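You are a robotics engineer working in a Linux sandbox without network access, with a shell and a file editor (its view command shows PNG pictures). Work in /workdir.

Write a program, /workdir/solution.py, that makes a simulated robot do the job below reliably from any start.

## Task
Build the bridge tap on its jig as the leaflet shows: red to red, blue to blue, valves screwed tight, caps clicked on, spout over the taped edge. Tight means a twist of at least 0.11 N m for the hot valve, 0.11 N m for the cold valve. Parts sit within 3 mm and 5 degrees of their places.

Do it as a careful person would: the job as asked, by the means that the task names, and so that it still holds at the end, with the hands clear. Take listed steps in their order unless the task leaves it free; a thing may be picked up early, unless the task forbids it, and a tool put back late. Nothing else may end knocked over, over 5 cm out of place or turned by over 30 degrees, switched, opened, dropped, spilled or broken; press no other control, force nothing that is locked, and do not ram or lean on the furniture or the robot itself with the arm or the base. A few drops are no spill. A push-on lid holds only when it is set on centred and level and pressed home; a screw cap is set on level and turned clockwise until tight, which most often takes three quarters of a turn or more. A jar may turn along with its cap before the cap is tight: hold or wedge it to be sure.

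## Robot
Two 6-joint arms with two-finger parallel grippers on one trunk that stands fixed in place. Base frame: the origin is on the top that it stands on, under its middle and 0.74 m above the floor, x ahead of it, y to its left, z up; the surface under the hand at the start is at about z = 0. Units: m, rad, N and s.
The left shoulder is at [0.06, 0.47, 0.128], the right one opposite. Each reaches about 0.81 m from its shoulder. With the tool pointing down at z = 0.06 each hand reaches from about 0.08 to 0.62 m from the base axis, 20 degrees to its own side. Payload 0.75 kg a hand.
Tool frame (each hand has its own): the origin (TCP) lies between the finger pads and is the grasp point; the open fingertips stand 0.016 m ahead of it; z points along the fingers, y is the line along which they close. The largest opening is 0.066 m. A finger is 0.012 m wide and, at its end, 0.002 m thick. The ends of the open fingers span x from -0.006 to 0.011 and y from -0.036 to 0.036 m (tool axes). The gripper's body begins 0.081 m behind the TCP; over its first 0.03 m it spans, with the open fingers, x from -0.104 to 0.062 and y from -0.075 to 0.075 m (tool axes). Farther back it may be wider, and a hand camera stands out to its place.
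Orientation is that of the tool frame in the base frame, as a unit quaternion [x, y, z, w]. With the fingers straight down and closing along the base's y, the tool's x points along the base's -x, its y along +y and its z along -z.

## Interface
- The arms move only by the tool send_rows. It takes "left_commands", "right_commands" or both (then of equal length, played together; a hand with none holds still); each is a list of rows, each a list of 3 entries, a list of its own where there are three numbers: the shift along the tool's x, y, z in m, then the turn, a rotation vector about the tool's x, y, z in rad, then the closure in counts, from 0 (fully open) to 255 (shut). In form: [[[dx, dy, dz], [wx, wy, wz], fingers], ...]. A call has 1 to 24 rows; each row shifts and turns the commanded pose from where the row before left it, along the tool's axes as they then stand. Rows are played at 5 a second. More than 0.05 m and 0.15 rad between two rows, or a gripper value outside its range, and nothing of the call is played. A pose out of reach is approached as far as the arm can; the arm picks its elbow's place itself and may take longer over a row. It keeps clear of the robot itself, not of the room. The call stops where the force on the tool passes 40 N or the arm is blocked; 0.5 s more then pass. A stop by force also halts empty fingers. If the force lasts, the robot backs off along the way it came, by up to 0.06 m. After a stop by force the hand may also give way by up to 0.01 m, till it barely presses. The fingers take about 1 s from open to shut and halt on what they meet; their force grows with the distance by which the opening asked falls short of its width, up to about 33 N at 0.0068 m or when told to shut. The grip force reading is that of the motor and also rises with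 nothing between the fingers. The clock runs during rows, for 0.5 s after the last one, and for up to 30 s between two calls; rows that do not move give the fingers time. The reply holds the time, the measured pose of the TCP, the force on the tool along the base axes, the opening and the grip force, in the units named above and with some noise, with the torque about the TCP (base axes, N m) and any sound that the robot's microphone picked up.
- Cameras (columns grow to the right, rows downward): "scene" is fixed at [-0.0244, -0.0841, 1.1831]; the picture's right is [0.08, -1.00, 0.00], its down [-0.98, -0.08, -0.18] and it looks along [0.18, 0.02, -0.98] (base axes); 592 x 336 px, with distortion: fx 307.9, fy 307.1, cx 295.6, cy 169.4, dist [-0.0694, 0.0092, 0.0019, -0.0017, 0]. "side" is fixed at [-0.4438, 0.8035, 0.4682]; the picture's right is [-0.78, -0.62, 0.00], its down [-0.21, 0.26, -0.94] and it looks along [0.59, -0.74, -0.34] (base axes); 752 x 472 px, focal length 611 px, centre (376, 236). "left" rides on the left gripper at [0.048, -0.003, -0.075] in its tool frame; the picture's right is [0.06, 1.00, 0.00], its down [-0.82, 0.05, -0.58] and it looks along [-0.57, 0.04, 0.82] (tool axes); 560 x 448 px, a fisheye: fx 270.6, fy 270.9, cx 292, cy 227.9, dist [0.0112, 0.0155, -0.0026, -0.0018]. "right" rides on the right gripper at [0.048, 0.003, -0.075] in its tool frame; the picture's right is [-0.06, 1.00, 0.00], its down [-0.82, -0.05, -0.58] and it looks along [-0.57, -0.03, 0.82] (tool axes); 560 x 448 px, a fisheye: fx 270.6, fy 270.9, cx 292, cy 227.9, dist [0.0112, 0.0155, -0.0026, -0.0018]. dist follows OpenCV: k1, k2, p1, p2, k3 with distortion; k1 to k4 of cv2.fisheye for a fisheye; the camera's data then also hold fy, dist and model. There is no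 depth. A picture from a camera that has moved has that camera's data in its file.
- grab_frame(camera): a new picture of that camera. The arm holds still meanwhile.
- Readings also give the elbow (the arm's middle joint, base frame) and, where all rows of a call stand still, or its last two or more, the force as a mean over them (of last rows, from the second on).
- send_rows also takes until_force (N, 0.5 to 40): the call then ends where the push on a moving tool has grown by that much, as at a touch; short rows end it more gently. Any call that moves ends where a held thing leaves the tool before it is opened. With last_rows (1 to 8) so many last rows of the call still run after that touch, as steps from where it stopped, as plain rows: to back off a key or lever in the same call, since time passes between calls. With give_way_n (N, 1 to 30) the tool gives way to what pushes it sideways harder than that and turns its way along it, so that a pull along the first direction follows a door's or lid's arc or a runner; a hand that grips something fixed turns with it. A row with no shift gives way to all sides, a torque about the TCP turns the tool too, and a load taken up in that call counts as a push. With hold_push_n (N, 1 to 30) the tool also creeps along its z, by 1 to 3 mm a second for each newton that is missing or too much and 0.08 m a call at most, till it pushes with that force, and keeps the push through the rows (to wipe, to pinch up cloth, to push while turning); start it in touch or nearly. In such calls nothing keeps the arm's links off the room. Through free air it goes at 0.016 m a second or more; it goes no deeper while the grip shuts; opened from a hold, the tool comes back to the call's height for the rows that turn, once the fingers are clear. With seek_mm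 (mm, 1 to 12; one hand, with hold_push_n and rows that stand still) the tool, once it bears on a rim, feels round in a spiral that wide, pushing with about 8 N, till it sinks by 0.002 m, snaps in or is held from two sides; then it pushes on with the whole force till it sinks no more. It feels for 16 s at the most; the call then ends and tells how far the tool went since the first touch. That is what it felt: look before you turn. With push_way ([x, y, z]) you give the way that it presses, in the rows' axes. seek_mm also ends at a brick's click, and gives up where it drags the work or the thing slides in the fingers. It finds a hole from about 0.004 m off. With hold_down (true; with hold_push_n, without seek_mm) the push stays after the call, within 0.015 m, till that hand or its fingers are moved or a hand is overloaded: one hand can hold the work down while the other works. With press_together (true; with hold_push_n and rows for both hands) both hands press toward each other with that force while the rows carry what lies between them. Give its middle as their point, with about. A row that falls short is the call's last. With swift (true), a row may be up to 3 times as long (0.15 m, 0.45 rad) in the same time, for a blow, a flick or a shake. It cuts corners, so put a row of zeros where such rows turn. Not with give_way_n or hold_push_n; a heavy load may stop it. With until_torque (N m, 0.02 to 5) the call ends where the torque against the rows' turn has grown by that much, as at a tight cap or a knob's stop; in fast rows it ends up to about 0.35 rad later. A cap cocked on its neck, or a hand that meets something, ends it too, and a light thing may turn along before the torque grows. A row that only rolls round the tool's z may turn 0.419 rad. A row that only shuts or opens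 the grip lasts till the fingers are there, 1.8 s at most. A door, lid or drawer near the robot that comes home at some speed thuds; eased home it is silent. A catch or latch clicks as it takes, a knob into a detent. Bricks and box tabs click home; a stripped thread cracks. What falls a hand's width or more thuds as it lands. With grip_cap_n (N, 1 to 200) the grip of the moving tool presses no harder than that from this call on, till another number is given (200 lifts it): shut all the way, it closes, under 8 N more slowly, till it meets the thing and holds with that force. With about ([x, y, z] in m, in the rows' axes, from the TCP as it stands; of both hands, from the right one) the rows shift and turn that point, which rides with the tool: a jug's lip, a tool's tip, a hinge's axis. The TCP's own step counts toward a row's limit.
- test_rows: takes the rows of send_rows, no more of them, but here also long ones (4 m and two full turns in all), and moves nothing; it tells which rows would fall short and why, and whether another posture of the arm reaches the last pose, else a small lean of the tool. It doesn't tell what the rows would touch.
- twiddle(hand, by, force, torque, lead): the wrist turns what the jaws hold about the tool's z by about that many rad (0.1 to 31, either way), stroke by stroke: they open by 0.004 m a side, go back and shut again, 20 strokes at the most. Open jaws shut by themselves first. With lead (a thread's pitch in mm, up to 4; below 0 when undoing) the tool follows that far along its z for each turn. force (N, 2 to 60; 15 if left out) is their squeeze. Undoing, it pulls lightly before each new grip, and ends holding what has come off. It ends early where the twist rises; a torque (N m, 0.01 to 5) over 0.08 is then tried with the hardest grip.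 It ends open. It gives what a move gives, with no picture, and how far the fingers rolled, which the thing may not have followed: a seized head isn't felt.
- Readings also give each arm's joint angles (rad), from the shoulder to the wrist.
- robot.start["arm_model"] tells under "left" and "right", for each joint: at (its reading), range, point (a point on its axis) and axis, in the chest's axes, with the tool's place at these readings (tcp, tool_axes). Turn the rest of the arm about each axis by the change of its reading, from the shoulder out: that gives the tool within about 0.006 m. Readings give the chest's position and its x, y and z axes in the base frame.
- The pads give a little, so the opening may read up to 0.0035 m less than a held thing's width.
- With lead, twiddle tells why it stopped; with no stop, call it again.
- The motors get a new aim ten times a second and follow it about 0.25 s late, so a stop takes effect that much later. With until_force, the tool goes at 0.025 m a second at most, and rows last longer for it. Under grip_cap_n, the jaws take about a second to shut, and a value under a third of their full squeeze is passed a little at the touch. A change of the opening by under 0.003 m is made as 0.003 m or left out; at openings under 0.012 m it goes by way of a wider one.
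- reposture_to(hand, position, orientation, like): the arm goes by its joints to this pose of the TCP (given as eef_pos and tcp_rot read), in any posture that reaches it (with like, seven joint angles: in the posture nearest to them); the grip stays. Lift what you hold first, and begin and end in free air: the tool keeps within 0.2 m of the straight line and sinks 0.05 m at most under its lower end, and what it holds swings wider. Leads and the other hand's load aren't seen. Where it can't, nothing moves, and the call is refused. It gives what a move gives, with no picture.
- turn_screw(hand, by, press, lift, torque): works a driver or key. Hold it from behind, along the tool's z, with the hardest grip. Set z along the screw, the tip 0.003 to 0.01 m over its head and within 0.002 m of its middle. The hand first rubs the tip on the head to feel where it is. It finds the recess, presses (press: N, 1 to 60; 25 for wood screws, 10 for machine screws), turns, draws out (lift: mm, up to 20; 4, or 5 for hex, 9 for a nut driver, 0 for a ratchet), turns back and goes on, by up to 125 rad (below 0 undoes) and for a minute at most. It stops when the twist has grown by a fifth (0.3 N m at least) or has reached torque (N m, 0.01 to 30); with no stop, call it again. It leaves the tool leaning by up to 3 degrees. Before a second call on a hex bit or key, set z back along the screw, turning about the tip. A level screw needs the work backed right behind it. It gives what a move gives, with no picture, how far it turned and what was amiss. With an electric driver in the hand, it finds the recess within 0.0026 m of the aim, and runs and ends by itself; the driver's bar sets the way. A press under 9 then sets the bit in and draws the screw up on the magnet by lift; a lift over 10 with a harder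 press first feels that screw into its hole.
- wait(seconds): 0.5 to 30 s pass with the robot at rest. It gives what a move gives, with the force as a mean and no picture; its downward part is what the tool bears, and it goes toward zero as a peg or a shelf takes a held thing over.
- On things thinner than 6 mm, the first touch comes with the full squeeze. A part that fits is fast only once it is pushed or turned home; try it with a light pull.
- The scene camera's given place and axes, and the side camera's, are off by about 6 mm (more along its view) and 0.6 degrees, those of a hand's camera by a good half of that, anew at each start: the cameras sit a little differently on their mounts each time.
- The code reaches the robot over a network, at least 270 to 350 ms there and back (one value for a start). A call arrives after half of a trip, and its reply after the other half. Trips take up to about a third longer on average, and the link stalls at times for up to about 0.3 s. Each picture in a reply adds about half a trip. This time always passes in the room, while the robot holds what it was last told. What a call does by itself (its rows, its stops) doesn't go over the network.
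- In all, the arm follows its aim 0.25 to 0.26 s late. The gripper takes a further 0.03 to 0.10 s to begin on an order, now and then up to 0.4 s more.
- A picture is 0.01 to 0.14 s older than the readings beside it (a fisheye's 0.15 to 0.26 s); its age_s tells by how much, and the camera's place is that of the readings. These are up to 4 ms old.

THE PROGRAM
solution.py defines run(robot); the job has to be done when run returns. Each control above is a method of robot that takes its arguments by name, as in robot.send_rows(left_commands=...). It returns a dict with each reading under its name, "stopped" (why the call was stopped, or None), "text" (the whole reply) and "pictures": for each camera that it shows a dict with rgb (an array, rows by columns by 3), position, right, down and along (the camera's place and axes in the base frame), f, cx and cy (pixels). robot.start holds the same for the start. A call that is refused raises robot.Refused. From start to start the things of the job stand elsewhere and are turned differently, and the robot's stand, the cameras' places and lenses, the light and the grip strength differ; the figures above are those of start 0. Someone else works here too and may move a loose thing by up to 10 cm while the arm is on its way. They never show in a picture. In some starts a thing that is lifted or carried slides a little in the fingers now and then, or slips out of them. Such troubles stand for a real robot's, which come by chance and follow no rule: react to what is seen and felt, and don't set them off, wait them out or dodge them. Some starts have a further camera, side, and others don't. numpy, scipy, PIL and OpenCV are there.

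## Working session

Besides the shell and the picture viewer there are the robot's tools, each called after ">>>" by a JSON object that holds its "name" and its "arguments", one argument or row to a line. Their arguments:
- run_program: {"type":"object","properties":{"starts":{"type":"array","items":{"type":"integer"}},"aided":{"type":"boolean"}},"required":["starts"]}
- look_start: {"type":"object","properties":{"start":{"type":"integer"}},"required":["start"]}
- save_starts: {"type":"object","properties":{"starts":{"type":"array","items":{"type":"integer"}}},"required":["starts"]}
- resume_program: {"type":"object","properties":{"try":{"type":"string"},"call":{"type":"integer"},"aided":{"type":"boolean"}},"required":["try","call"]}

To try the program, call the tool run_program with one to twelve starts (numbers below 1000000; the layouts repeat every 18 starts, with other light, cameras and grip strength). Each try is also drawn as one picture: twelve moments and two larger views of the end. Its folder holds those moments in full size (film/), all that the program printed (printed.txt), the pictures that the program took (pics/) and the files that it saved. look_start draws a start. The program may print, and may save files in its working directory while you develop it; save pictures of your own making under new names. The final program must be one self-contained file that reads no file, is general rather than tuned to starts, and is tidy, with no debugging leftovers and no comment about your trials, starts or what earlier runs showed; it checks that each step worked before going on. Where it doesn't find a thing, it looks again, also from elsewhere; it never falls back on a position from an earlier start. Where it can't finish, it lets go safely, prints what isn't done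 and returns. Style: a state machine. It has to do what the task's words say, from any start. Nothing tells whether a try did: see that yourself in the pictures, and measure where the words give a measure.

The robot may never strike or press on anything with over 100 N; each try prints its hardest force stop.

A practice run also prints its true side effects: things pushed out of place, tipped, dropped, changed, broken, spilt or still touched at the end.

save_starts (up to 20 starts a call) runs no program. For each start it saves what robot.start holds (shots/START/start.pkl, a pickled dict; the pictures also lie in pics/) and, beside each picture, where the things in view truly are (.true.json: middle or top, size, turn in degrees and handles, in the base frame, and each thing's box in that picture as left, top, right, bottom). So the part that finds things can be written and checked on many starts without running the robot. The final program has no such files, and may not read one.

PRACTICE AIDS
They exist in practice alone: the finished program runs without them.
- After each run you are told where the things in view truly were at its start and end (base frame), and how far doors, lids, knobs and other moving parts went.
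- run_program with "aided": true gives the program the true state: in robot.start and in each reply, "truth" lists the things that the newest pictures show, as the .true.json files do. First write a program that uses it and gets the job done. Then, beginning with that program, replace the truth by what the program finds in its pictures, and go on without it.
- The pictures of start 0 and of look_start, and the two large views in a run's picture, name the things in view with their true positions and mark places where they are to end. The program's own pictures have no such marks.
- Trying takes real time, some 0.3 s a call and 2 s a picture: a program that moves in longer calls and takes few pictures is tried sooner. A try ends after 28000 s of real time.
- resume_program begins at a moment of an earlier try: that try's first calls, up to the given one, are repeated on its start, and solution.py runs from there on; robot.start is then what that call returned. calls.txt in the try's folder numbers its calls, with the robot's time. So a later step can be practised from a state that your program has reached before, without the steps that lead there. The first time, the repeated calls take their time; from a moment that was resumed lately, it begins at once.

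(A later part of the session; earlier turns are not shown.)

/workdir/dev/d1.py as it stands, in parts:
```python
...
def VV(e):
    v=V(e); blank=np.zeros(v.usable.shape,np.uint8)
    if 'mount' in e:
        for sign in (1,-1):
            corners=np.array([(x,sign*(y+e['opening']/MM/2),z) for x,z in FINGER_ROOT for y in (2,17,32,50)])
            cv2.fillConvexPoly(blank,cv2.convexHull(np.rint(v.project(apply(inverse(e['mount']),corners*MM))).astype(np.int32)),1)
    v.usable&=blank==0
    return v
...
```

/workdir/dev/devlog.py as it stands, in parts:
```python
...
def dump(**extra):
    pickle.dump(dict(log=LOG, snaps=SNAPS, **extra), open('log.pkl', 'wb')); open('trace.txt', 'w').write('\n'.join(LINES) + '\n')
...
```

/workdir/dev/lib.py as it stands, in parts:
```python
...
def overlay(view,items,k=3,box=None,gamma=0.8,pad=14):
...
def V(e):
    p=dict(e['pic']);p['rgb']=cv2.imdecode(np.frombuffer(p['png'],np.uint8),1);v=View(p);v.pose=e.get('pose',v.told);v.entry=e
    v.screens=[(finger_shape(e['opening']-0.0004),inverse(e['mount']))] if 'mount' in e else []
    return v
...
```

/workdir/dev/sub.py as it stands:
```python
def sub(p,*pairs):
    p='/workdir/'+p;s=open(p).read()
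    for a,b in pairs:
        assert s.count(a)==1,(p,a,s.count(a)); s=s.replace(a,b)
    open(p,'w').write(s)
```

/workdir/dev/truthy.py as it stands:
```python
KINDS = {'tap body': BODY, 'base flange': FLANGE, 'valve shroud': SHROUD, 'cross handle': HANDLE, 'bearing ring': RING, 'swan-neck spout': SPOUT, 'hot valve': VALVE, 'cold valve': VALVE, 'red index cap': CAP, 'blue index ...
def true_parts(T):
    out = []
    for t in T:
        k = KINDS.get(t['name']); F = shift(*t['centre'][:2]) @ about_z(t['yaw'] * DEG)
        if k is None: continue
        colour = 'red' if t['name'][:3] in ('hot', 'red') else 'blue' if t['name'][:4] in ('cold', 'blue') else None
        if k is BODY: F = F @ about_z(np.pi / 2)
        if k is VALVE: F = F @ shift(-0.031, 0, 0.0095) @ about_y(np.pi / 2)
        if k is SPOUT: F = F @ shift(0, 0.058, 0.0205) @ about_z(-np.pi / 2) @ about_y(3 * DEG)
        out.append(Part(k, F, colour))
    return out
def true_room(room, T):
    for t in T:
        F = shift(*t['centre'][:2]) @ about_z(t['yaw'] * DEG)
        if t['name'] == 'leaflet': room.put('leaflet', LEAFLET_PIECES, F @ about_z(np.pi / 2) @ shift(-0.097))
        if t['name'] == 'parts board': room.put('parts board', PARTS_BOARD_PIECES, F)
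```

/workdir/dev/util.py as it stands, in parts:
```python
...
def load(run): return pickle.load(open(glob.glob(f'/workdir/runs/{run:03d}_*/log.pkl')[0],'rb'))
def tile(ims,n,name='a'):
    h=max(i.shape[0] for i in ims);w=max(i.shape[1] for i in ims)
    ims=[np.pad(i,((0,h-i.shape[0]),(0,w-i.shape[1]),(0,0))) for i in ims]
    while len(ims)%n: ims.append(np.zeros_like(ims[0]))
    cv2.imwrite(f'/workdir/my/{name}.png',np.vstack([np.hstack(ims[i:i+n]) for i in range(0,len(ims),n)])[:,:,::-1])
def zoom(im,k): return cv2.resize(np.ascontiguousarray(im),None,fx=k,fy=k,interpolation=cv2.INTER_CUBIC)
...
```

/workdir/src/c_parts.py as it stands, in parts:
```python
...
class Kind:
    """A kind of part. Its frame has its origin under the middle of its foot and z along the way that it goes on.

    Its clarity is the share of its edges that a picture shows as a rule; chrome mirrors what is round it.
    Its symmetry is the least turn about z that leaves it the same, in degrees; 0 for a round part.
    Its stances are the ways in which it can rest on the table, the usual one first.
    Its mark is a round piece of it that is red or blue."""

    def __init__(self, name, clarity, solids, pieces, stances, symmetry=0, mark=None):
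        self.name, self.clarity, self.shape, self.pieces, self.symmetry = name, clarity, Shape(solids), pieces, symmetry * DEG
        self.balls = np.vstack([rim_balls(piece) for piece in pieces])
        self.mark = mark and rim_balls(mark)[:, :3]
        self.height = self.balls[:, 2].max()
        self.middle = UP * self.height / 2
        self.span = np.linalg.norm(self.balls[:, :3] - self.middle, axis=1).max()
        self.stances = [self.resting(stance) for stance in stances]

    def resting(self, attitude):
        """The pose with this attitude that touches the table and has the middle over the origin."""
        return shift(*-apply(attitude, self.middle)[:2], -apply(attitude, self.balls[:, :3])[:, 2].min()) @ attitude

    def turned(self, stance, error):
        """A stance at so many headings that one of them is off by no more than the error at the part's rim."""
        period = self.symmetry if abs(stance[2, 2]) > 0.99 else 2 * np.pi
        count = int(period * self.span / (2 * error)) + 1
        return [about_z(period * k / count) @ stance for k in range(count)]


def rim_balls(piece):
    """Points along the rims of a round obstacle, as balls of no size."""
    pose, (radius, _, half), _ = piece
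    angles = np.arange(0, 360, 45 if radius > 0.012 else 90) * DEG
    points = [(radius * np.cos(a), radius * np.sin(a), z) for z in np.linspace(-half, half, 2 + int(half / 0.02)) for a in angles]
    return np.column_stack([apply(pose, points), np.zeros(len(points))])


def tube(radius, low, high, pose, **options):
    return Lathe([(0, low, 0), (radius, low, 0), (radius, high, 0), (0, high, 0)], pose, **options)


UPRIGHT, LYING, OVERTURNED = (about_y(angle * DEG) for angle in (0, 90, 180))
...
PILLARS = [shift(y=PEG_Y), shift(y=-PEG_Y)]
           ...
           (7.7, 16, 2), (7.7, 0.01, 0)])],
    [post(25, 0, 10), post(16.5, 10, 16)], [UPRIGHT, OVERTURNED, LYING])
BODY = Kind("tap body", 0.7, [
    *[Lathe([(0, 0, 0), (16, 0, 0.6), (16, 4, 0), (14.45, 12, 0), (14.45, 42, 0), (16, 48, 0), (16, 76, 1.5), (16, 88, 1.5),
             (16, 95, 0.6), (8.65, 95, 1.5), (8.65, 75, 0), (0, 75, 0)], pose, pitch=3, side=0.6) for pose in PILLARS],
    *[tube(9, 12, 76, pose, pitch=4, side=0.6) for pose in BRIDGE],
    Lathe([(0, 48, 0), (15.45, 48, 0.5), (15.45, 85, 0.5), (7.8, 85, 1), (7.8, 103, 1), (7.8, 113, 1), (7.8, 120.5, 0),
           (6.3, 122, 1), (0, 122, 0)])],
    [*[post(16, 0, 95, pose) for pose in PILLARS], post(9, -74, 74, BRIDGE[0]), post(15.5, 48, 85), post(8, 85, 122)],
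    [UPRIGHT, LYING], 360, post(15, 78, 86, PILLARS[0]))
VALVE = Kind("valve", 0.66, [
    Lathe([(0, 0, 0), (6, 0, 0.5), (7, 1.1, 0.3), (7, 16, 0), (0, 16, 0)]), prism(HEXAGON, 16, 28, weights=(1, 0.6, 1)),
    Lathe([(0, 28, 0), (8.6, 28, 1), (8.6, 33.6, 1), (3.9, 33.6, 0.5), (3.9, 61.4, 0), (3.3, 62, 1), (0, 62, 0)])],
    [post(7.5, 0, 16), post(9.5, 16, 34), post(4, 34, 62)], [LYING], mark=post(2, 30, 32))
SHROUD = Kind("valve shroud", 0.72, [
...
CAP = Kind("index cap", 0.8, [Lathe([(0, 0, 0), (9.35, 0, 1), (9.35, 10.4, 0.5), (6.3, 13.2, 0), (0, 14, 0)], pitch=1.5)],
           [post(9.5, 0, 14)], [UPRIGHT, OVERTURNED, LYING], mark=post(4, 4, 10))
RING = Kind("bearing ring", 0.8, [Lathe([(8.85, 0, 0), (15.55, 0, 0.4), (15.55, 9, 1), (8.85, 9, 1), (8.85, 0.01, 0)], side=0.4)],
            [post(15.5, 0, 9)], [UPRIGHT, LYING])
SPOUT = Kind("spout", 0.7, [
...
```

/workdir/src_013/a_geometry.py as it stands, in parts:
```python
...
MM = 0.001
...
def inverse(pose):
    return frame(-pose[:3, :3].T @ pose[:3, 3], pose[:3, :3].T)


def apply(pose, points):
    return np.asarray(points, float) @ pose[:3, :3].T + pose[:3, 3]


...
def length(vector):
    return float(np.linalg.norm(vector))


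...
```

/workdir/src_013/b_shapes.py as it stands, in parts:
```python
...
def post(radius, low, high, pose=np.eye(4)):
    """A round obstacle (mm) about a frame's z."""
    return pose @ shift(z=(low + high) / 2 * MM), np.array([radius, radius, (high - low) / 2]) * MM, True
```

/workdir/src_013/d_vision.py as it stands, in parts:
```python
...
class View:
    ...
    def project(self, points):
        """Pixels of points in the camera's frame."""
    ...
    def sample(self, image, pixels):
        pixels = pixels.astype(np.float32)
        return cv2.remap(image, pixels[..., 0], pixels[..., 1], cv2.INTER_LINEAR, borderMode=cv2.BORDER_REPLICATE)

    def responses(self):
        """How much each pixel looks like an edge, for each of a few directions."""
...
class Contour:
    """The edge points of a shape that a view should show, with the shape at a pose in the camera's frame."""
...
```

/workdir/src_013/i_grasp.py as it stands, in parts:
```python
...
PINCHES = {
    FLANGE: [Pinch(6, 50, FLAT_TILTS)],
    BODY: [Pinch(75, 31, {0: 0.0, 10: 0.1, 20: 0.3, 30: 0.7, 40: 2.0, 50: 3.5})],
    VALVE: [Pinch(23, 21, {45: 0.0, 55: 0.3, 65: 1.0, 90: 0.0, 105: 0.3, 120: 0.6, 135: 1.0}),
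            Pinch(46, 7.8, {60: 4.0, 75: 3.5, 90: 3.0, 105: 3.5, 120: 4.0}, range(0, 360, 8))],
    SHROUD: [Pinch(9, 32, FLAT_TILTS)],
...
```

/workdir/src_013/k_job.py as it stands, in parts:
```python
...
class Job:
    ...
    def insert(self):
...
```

```bash
cd /workdir && cat > dev/d3.py <<'E'
import sys; sys.path.insert(0,'/workdir/dev')
from d1 import *
S={(e['run'],e['n']):e for e in pickle.load(open('/workdir/dev/surveys.pkl','rb')) if 'spots' in e}
R=sum((pickle.load(open(f'/tmp/d2_{i}.pkl','rb')) for i in (0,1)),[])
by={}
for r in R: by.setdefault((r['run'],r['n']),[]).append(r)
H=sorted({(r['kind'],r['si']) for r in R})
tab={};hues={}
for key,rows in by.items():
    e=S[key];used=np.zeros(len(rows),bool);mids=np.array([r['mid'][:2] for r in rows])
    for t in e['truth']:
        if t['name'] not in KINDS: continue
        d=np.linalg.norm(mids-t['centre'][:2],axis=1)
        if t['foot_top_z'][1]>0.03:
            if t['name']=='tap body': used|=d<0.2
            continue
        used|=d<0.04
        if np.linalg.norm(e['spots'][:,:2]-t['centre'][:2],axis=1).min()>0.0145 or t['foot_top_z'][0]>0.01: continue
        name=KINDS[t['name']].name+('!' if t['tilt']>100 else '')
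        best={}
        for r,x in zip(rows,d):
            if x<0.025 and r['score']>best.get((r['kind'],r['si']),dict(score=0))['score']: best[r['kind'],r['si']]=r
        tab.setdefault(name,[]).append([best[h]['score'] if h in best else 0 for h in H])
        b=best.get((KINDS[t['name']].name,0))
        if b: hues.setdefault(t['name'],[]).append([*b['hue'],b['slide'],length(b['mid'][:2]-t['centre'][:2])*1e3])
    best={}
    for r,u in zip(rows,used):
        if not u and r['near']<0.0145: best[r['kind'],r['si']]=max(best.get((r['kind'],r['si']),0),r['score'])
    tab.setdefault('none',[]).append([best.get(h,0) for h in H])
print(' '*20,' '.join(f'{h[0].split()[-1][:4]}{h[1]}' for h in H))
for n,a in tab.items():
    a=np.array(a)
    for lab,p in (('min',0),('med',50),('max',100)): print(f'{n[:14]:15s} {lab} ',' '.join(f'{x:5.2f}' for x in np.percentile(a,p,axis=0)))
    print()
for n,a in hues.items():
    a=np.array(a);rg=(a[:,0]-a[:,1])/a[:,:3].sum(1);bg=(a[:,2]-a[:,1])/a[:,:3].sum(1)
    print(n,len(a),'rg',np.percentile(rg,[0,50,100]),'bg',np.percentile(bg,[0,50,100]),'slide',np.percentile(a[:,3],[0,50]),'err',np.percentile(a[:,4],[50,90,100]))
E
python3 dev/d3.py
```

```text
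                     flan0 flan1 flan2 ring0 ring1 hand0 hand1 cap0 cap1 cap2 valv0 shro0 shro1 shro2
none            min   0.00  0.00  0.00  0.00  0.00  0.00  0.00  0.00  0.00  0.00  0.00  0.00  0.00  0.00
none            med   0.13  0.15  0.34  0.15  0.48  0.21  0.23  0.26  0.29  0.38  0.29  0.22  0.18  0.40
none            max   0.30  0.38  0.75  0.36  0.91  0.31  0.35  0.52  0.75  0.97  0.47  0.48  0.36  0.85

base flange     min   0.60  0.39  0.23  0.39  0.33  0.00  0.19  0.29  0.30  0.37  0.27  0.35  0.26  0.50
base flange     med   0.73  0.57  0.41  0.51  0.52  0.23  0.25  0.41  0.39  0.44  0.29  0.46  0.39  0.56
base flange     max   0.84  0.80  0.65  0.63  0.77  0.32  0.32  0.58  0.46  0.72  0.38  0.57  0.54  0.66

valve shroud    min   0.24  0.18  0.23  0.33  0.27  0.19  0.18  0.00  0.38  0.39  0.19  0.65  0.23  0.40
valve shroud    med   0.35  0.32  0.35  0.43  0.47  0.26  0.23  0.56  0.51  0.55  0.30  0.78  0.47  0.60
valve shroud    max   0.41  0.44  0.47  0.59  0.71  0.34  0.32  0.72  0.68  0.74  0.39  0.95  0.69  0.70

cross handle    min   0.20  0.22  0.28  0.24  0.35  0.44  0.37  0.36  0.43  0.44  0.28  0.28  0.00  0.34
cross handle    med   0.25  0.29  0.37  0.29  0.48  0.51  0.44  0.61  0.75  0.50  0.34  0.37  0.30  0.47
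cross handle    max   0.31  0.40  0.57  0.36  0.59  0.61  0.57  0.86  0.88  0.73  0.40  0.50  0.39  0.63

valve           min   0.20  0.00  0.29  0.21  0.29  0.24  0.00  0.34  0.33  0.32  0.43  0.27  0.21  0.00
valve           med   0.26  0.30  0.42  0.32  0.51  0.28  0.26  0.48  0.52  0.58  0.66  0.38  0.30  0.52
valve           max   0.46  0.43  0.67  0.84  0.83  0.37  0.33  0.75  0.63  0.70  0.77  0.57  0.47  0.73

index cap       min   0.18  0.19  0.00  0.23  0.24  0.13  0.00  0.85  0.80  0.41  0.00  0.19  0.18  0.28
index cap       med   0.25  0.27  0.29  0.35  0.35  0.19  0.18  0.91  0.90  0.59  0.23  0.30  0.25  0.48
index cap       max   0.29  0.32  0.38  0.42  0.46  0.26  0.25  0.96  0.96  0.84  0.30  0.45  0.31  0.60

bearing ring    min   0.38  0.21  0.00  0.77  0.00  0.00  0.17  0.45  0.39  0.00  0.00  0.35  0.28  0.38
bearing ring    med   0.43  0.32  0.32  0.84  0.47  0.20  0.24  0.52  0.45  0.46  0.24  0.43  0.35  0.49
bearing ring    max   0.55  0.45  0.59  0.93  0.70  0.30  0.35  0.75  0.61  0.66  0.43  0.56  0.49  0.65

valve shroud!   min   0.54  0.35  0.31  0.54  0.46  0.22  0.28  0.56  0.58  0.57  0.27  0.38  0.83  0.73
valve shroud!   med   0.54  0.35  0.31  0.54  0.46  0.22  0.28  0.56  0.58  0.57  0.27  0.38  0.83  0.73
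valve shroud!   max   0.54  0.35  0.31  0.54  0.46  0.22  0.28  0.56  0.58  0.57  0.27  0.38  0.83  0.73

base flange 26 rg [-0.03  -0.021 -0.016] bg [0.03  0.043 0.07 ] slide [0.744 0.816] err [3.089 6.839 9.496]
valve shroud 29 rg [-0.026 -0.016 -0.007] bg [0.012 0.036 0.049] slide [0.785 0.877] err [ 3.613  6.013 10.209]
cross handle 28 rg [-0.033 -0.016 -0.01 ] bg [0.014 0.036 0.057] slide [0.495 0.647] err [ 3.53   5.64  11.711]
cold valve 12 rg [-0.066 -0.001  0.046] bg [-0.122 -0.02   0.262] slide [0.437 0.656] err [3.635 6.132 9.203]
blue index cap 12 rg [-0.094 -0.085 -0.075] bg [0.278 0.296 0.331] slide [0.579 0.961] err [ 3.249  4.824 10.311]
bearing ring 20 rg [-0.03  -0.021 -0.013] bg [0.021 0.044 0.055] slide [0.843 0.938] err [ 2.844  5.367 10.709]
hot valve 17 rg [0.063 0.282 0.331] bg [-0.14  -0.032 -0.002] slide [0.573 0.628] err [3.455 5.503 9.574]
red index cap 17 rg [0.278 0.321 0.341] bg [0.013 0.018 0.03 ] slide [0.977 0.984] err [3.081 5.723 9.265]
```

```bash
cd /workdir && cat > dev/d4.py <<'E'
import sys; sys.path.insert(0,'/workdir/dev')
from d1 import *
S={(e['run'],e['n']):e for e in pickle.load(open('/workdir/dev/surveys.pkl','rb')) if 'spots' in e}
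R=sum((pickle.load(open(f'/tmp/d2_{i}.pkl','rb')) for i in (0,1)),[])
ims=[]
for key,e in S.items():
    for t in e['truth']:
        if t['name'] in('cold valve','hot valve') and t['foot_top_z'][0]<0.01 and len(e['spots']) and np.linalg.norm(e['spots'][:,:2]-t['centre'][:2],axis=1).min()<0.0145:
            c=[r for r in R if (r['run'],r['n'])==key and r['kind']=='valve' and length(r['mid'][:2]-t['centre'][:2])<0.025]
            r=max(c,key=lambda r:r['score']);v=VV(e);g=inverse(v.pose)@r['pose'];p=v.project(apply(g,VALVE.middle)).astype(int)
            im=overlay(v,[(VALVE.shape,g)],3,[max(p[0]-36,0),max(p[1]-36,0),p[0]+36,p[1]+36]);cv2.putText(im,f"{r['score']:.2f} {r['slide']:.2f}",(3,14),0,0.5,(255,255,0),1);ims.append(im)
tile(ims,8)
E
python3 dev/d4.py
```

```text
(no output)
```

View /workdir/my/a.png

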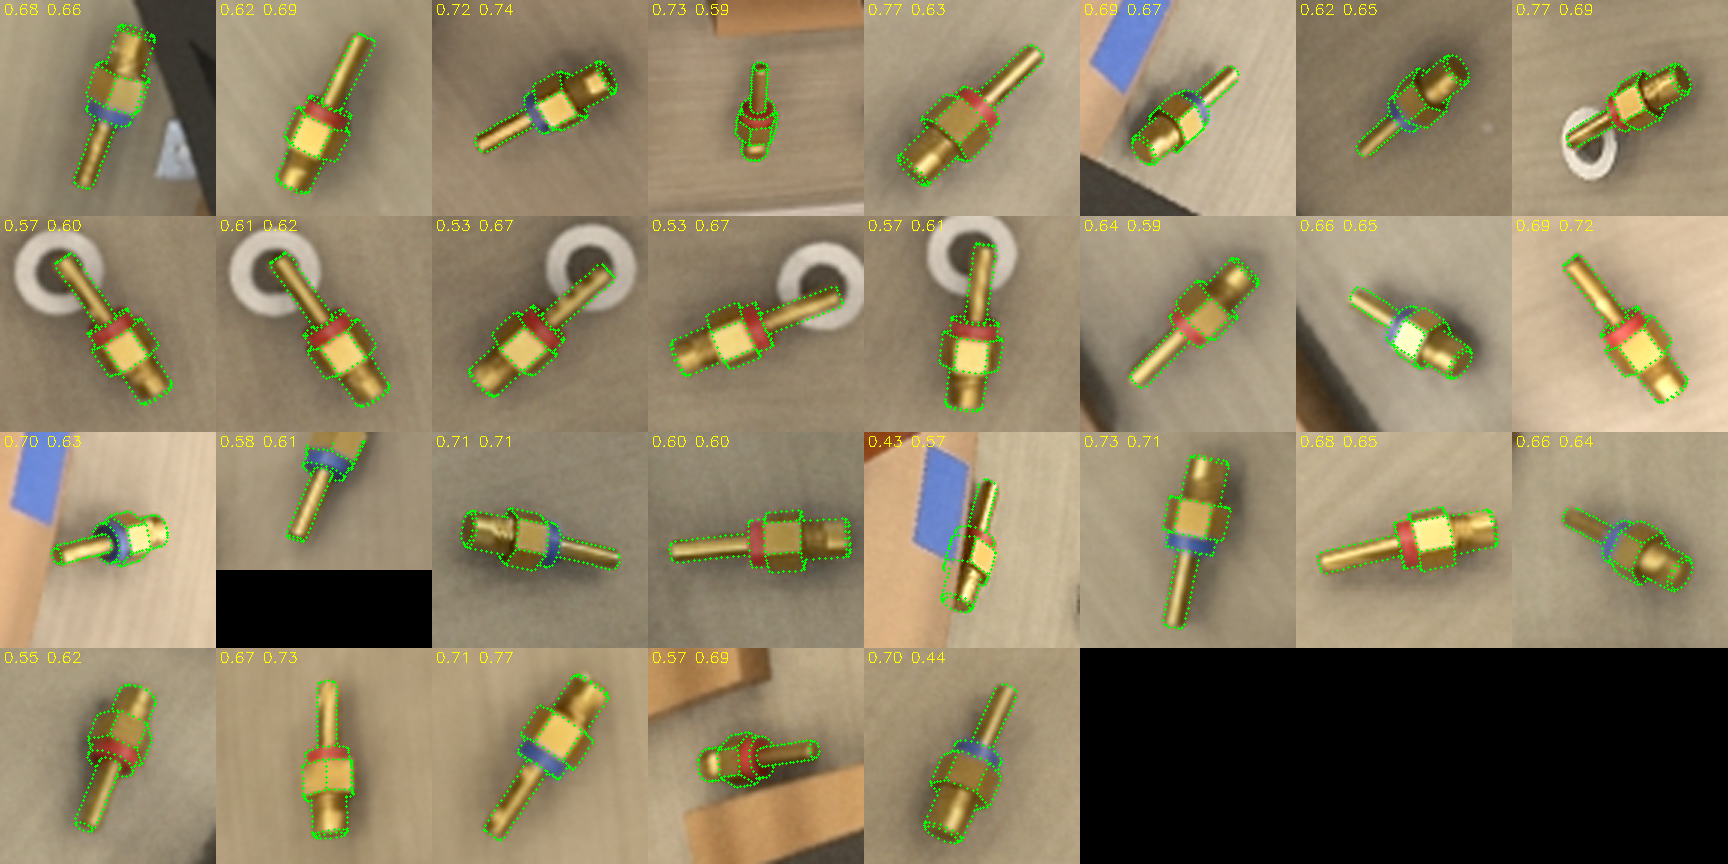

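```bash
cd /workdir && python3 - <<'E'
import sys; sys.path.insert(0,'dev')
from sub import sub
sub('src/c_parts.py',
('''    Its mark is a round piece of it that is red or blue."""''','''    Its mark is a ring of points on it that are red or blue."""'''),
('''        self.mark = mark and rim_balls(mark)[:, :3]
''','''        self.mark = mark
'''),
('''def tube(''','''def circle(radius, height, pose=np.eye(4)):
    return apply(pose, [(radius * MM * np.cos(a), radius * MM * np.sin(a), height * MM) for a in np.arange(16) * np.pi / 8])


def tube('''),
('post(15, 78, 86, PILLARS[0]))','circle(16, 82, PILLARS[0]))'),
('mark=post(2, 30, 32))','mark=circle(8.3, 31))'),
('[UPRIGHT, OVERTURNED, LYING], mark=post(4, 4, 10))','[UPRIGHT, OVERTURNED, LYING], mark=circle(5, 7))'),
('''[post(25, 0, 10), post(16.5, 10, 16)], [UPRIGHT, OVERTURNED, LYING])''','''[post(25, 0, 10), post(16.5, 10, 16)], [UPRIGHT, OVERTURNED])'''),
('''[post(15.5, 0, 9)], [UPRIGHT, LYING])''','''[post(15.5, 0, 9)], [UPRIGHT])'''))
E
cat > dev/d5.py <<'E'
import sys; sys.path.insert(0,'/workdir/dev')
from d1 import *
KN={k.name:k for k in PINCHES}
S={(e['run'],e['n']):e for e in pickle.load(open('/workdir/dev/surveys.pkl','rb')) if 'spots' in e}
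R=sum((pickle.load(open(f'/tmp/d2_{i}.pkl','rb')) for i in (0,1)),[])
R=[r for r in R if r['si']<len(KN[r['kind']].stances) and r['score']>0.35 and r['near']<0.025]
by={}
for r in R: by.setdefault((r['run'],r['n']),[]).append(r)
for key,rows in by.items():
    v=VV(S[key]);busy=(np.max(v.responses(),axis=0)>0.7).astype(np.float32)
    for r in rows:
        k=KN[r['kind']];g=inverse(v.pose)@r['pose'];c=Contour(v,k.shape,g)
        if len(c.pixels)<5: r['clutter']=1;r['red']=r['blue']=0;continue
        m=np.zeros(busy.shape,np.uint8);cv2.fillConvexPoly(m,cv2.convexHull(np.rint(c.pixels).astype(np.int32)),1)
        d=cv2.distanceTransform(1-m,cv2.DIST_L2,3)
        r['clutter']=busy[(d>3)&(d<8)].mean();r['clutter2']=busy[(d>2)&(d<5)].mean()
        r['red']=r['blue']=0
        if k.mark is not None:
            col=v.sample(v.colour,v.project(apply(g,k.mark))[None])[0];s=col.sum(1)
            r['red']=np.sort((col[:,0]-col[:,1])/s)[-3];r['blue']=np.sort((col[:,2]-col[:,1])/s)[-3]
        T=[t for t in S[key]['truth'] if KINDS.get(t['name']) is k and length(r['mid'][:2]-t['centre'][:2])<0.015]
        r['true']=T[0]['name'] if T and (r['si']==0)==(T[0]['tilt']<100) and (r['si']<2) else None
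pickle.dump(by,open('/tmp/d5.pkl','wb'))
best={}
for key,rows in by.items():
    for r in rows:
        if r.get('true') and r['near']<0.0145:
            kk=(key,r['true'],tuple(np.round(r['mid'][:2]/0.05)))
            if r['score']>best.get(kk,dict(score=0))['score']: best[kk]=r
for n in KINDS:
    a=np.array([[r['score'],r['clutter'],r['clutter2'],r['red'],r['blue']] for r in best.values() if r['true']==n])
    if len(a): print(n,len(a),*np.percentile(a,[0,10,50,90,100],axis=0).T.round(2))
E
python3 dev/d5.py
```

```text
base flange 26 [0.6  0.63 0.73 0.81 0.85] [0.   0.   0.03 0.14 0.33] [0.   0.01 0.04 0.2  0.43] [0. 0. 0. 0. 0.] [0. 0. 0. 0. 0.]
valve shroud 30 [0.44 0.69 0.77 0.88 0.95] [0.   0.02 0.08 0.38 0.86] [0.02 0.07 0.18 0.46 0.89] [0. 0. 0. 0. 0.] [0. 0. 0. 0. 0.]
cross handle 29 [0.43 0.47 0.51 0.59 0.61] [0.   0.   0.02 0.07 0.21] [0.   0.01 0.07 0.18 0.44] [0. 0. 0. 0. 0.] [0. 0. 0. 0. 0.]
bearing ring 20 [0.77 0.81 0.84 0.9  0.93] [0.   0.   0.12 0.21 0.28] [0.01 0.02 0.16 0.23 0.33] [0. 0. 0. 0. 0.] [0. 0. 0. 0. 0.]
hot valve 17 [0.43 0.53 0.61 0.74 0.77] [0.   0.05 0.15 0.27 0.32] [0.01 0.06 0.21 0.34 0.48] [0.22 0.27 0.36 0.43 0.44] [-0.07 -0.02 -0.    0.02  0.16]
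cold valve 13 [0.46 0.62 0.7  0.72 0.73] [0.03 0.04 0.12 0.3  0.32] [0.07 0.08 0.11 0.33 0.46] [-0.05 -0.04  0.03  0.07  0.1 ] [0.14 0.16 0.25 0.32 0.33]
red index cap 18 [0.85 0.86 0.89 0.94 0.96] [0.   0.   0.03 0.07 0.09] [0.05 0.12 0.18 0.24 0.29] [0.36 0.38 0.44 0.45 0.46] [0.02 0.02 0.03 0.04 0.04]
blue index cap 13 [0.87 0.88 0.94 0.96 0.96] [0.   0.   0.   0.04 0.12] [0.02 0.05 0.1  0.12 0.24] [-0.09 -0.08 -0.07 -0.07 -0.07] [0.3  0.32 0.35 0.37 0.38]
```

```bash
cd /workdir && cat dev/t22.py | head -30; python3 - <<'E'
import pickle
S=pickle.load(open('/workdir/dev/scenes.pkl','rb')); print(type(S),len(S)); e=S[0] if isinstance(S,list) else next(iter(S.values())); print(e.keys() if isinstance(e,dict) else type(e))
E
cat > dev/d6.py <<'E'
import sys; sys.path.insert(0,'/workdir/dev')
from d1 import *
S=[e for e in pickle.load(open('/workdir/dev/surveys.pkl','rb')) if e['cam']=='scene']
ims=[]
for e in S:
    v=V(e);t=[t for t in e['truth'] if t['name']=='tap body'][0];P=true_parts([t])[0].pose;g=inverse(v.pose)@P;p=v.project(apply(g,BODY.middle)).astype(int)
    ims.append(zoom(v.rgb[max(p[1]-45,0):p[1]+45,max(p[0]-45,0):p[0]+45],3))
tile(ims,6)
E
python3 dev/d6.py
```

```text
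import sys; sys.path.insert(0,'/workdir/dev')
from lib import *
S=pickle.load(open('/workdir/dev/scenes.pkl','rb'));obs=[]
for s,e in S:
    v=V(e);T={t['name']:t for t in shot_truth(s)};t=T.get('leaflet')
    if t is None: continue
    j,sc=find_furniture(v,JIG,UP*0.03,grid((0.3,0.3),(0,0),0.15),range(-8,9,8));J=np.round(j[:2,3]/0.05-[0.8,0])*0.05+[0.04,0];off=j[:2,3]-J
    F=shift(*(t['centre'][:2]+off))@about_z(t['yaw']*DEG+np.pi/2)
    g=inverse(v.pose)@F;obs.append(dict(view=v,pose=g,guess=g,doubt=spread([4,4,6],[0.6,0.6,0.7])))
print(t)
def build(D): return Shape([prism(rectangle(0.2,0,0.4,D[2]),0,D[0],shift(-D[3]*MM)@about_y(D[1]*DEG),pitch=10)])
D=[297,27,420,97]
for reach in (8,5,3,2): D=refine_dims(build,D,obs,[0,1,2,3],iters=3,reach=reach,prior=15,verbose=reach==2)
print([round(o['fit'].score,2) for o in obs])
<class 'list'> 18
<class 'tuple'>
```

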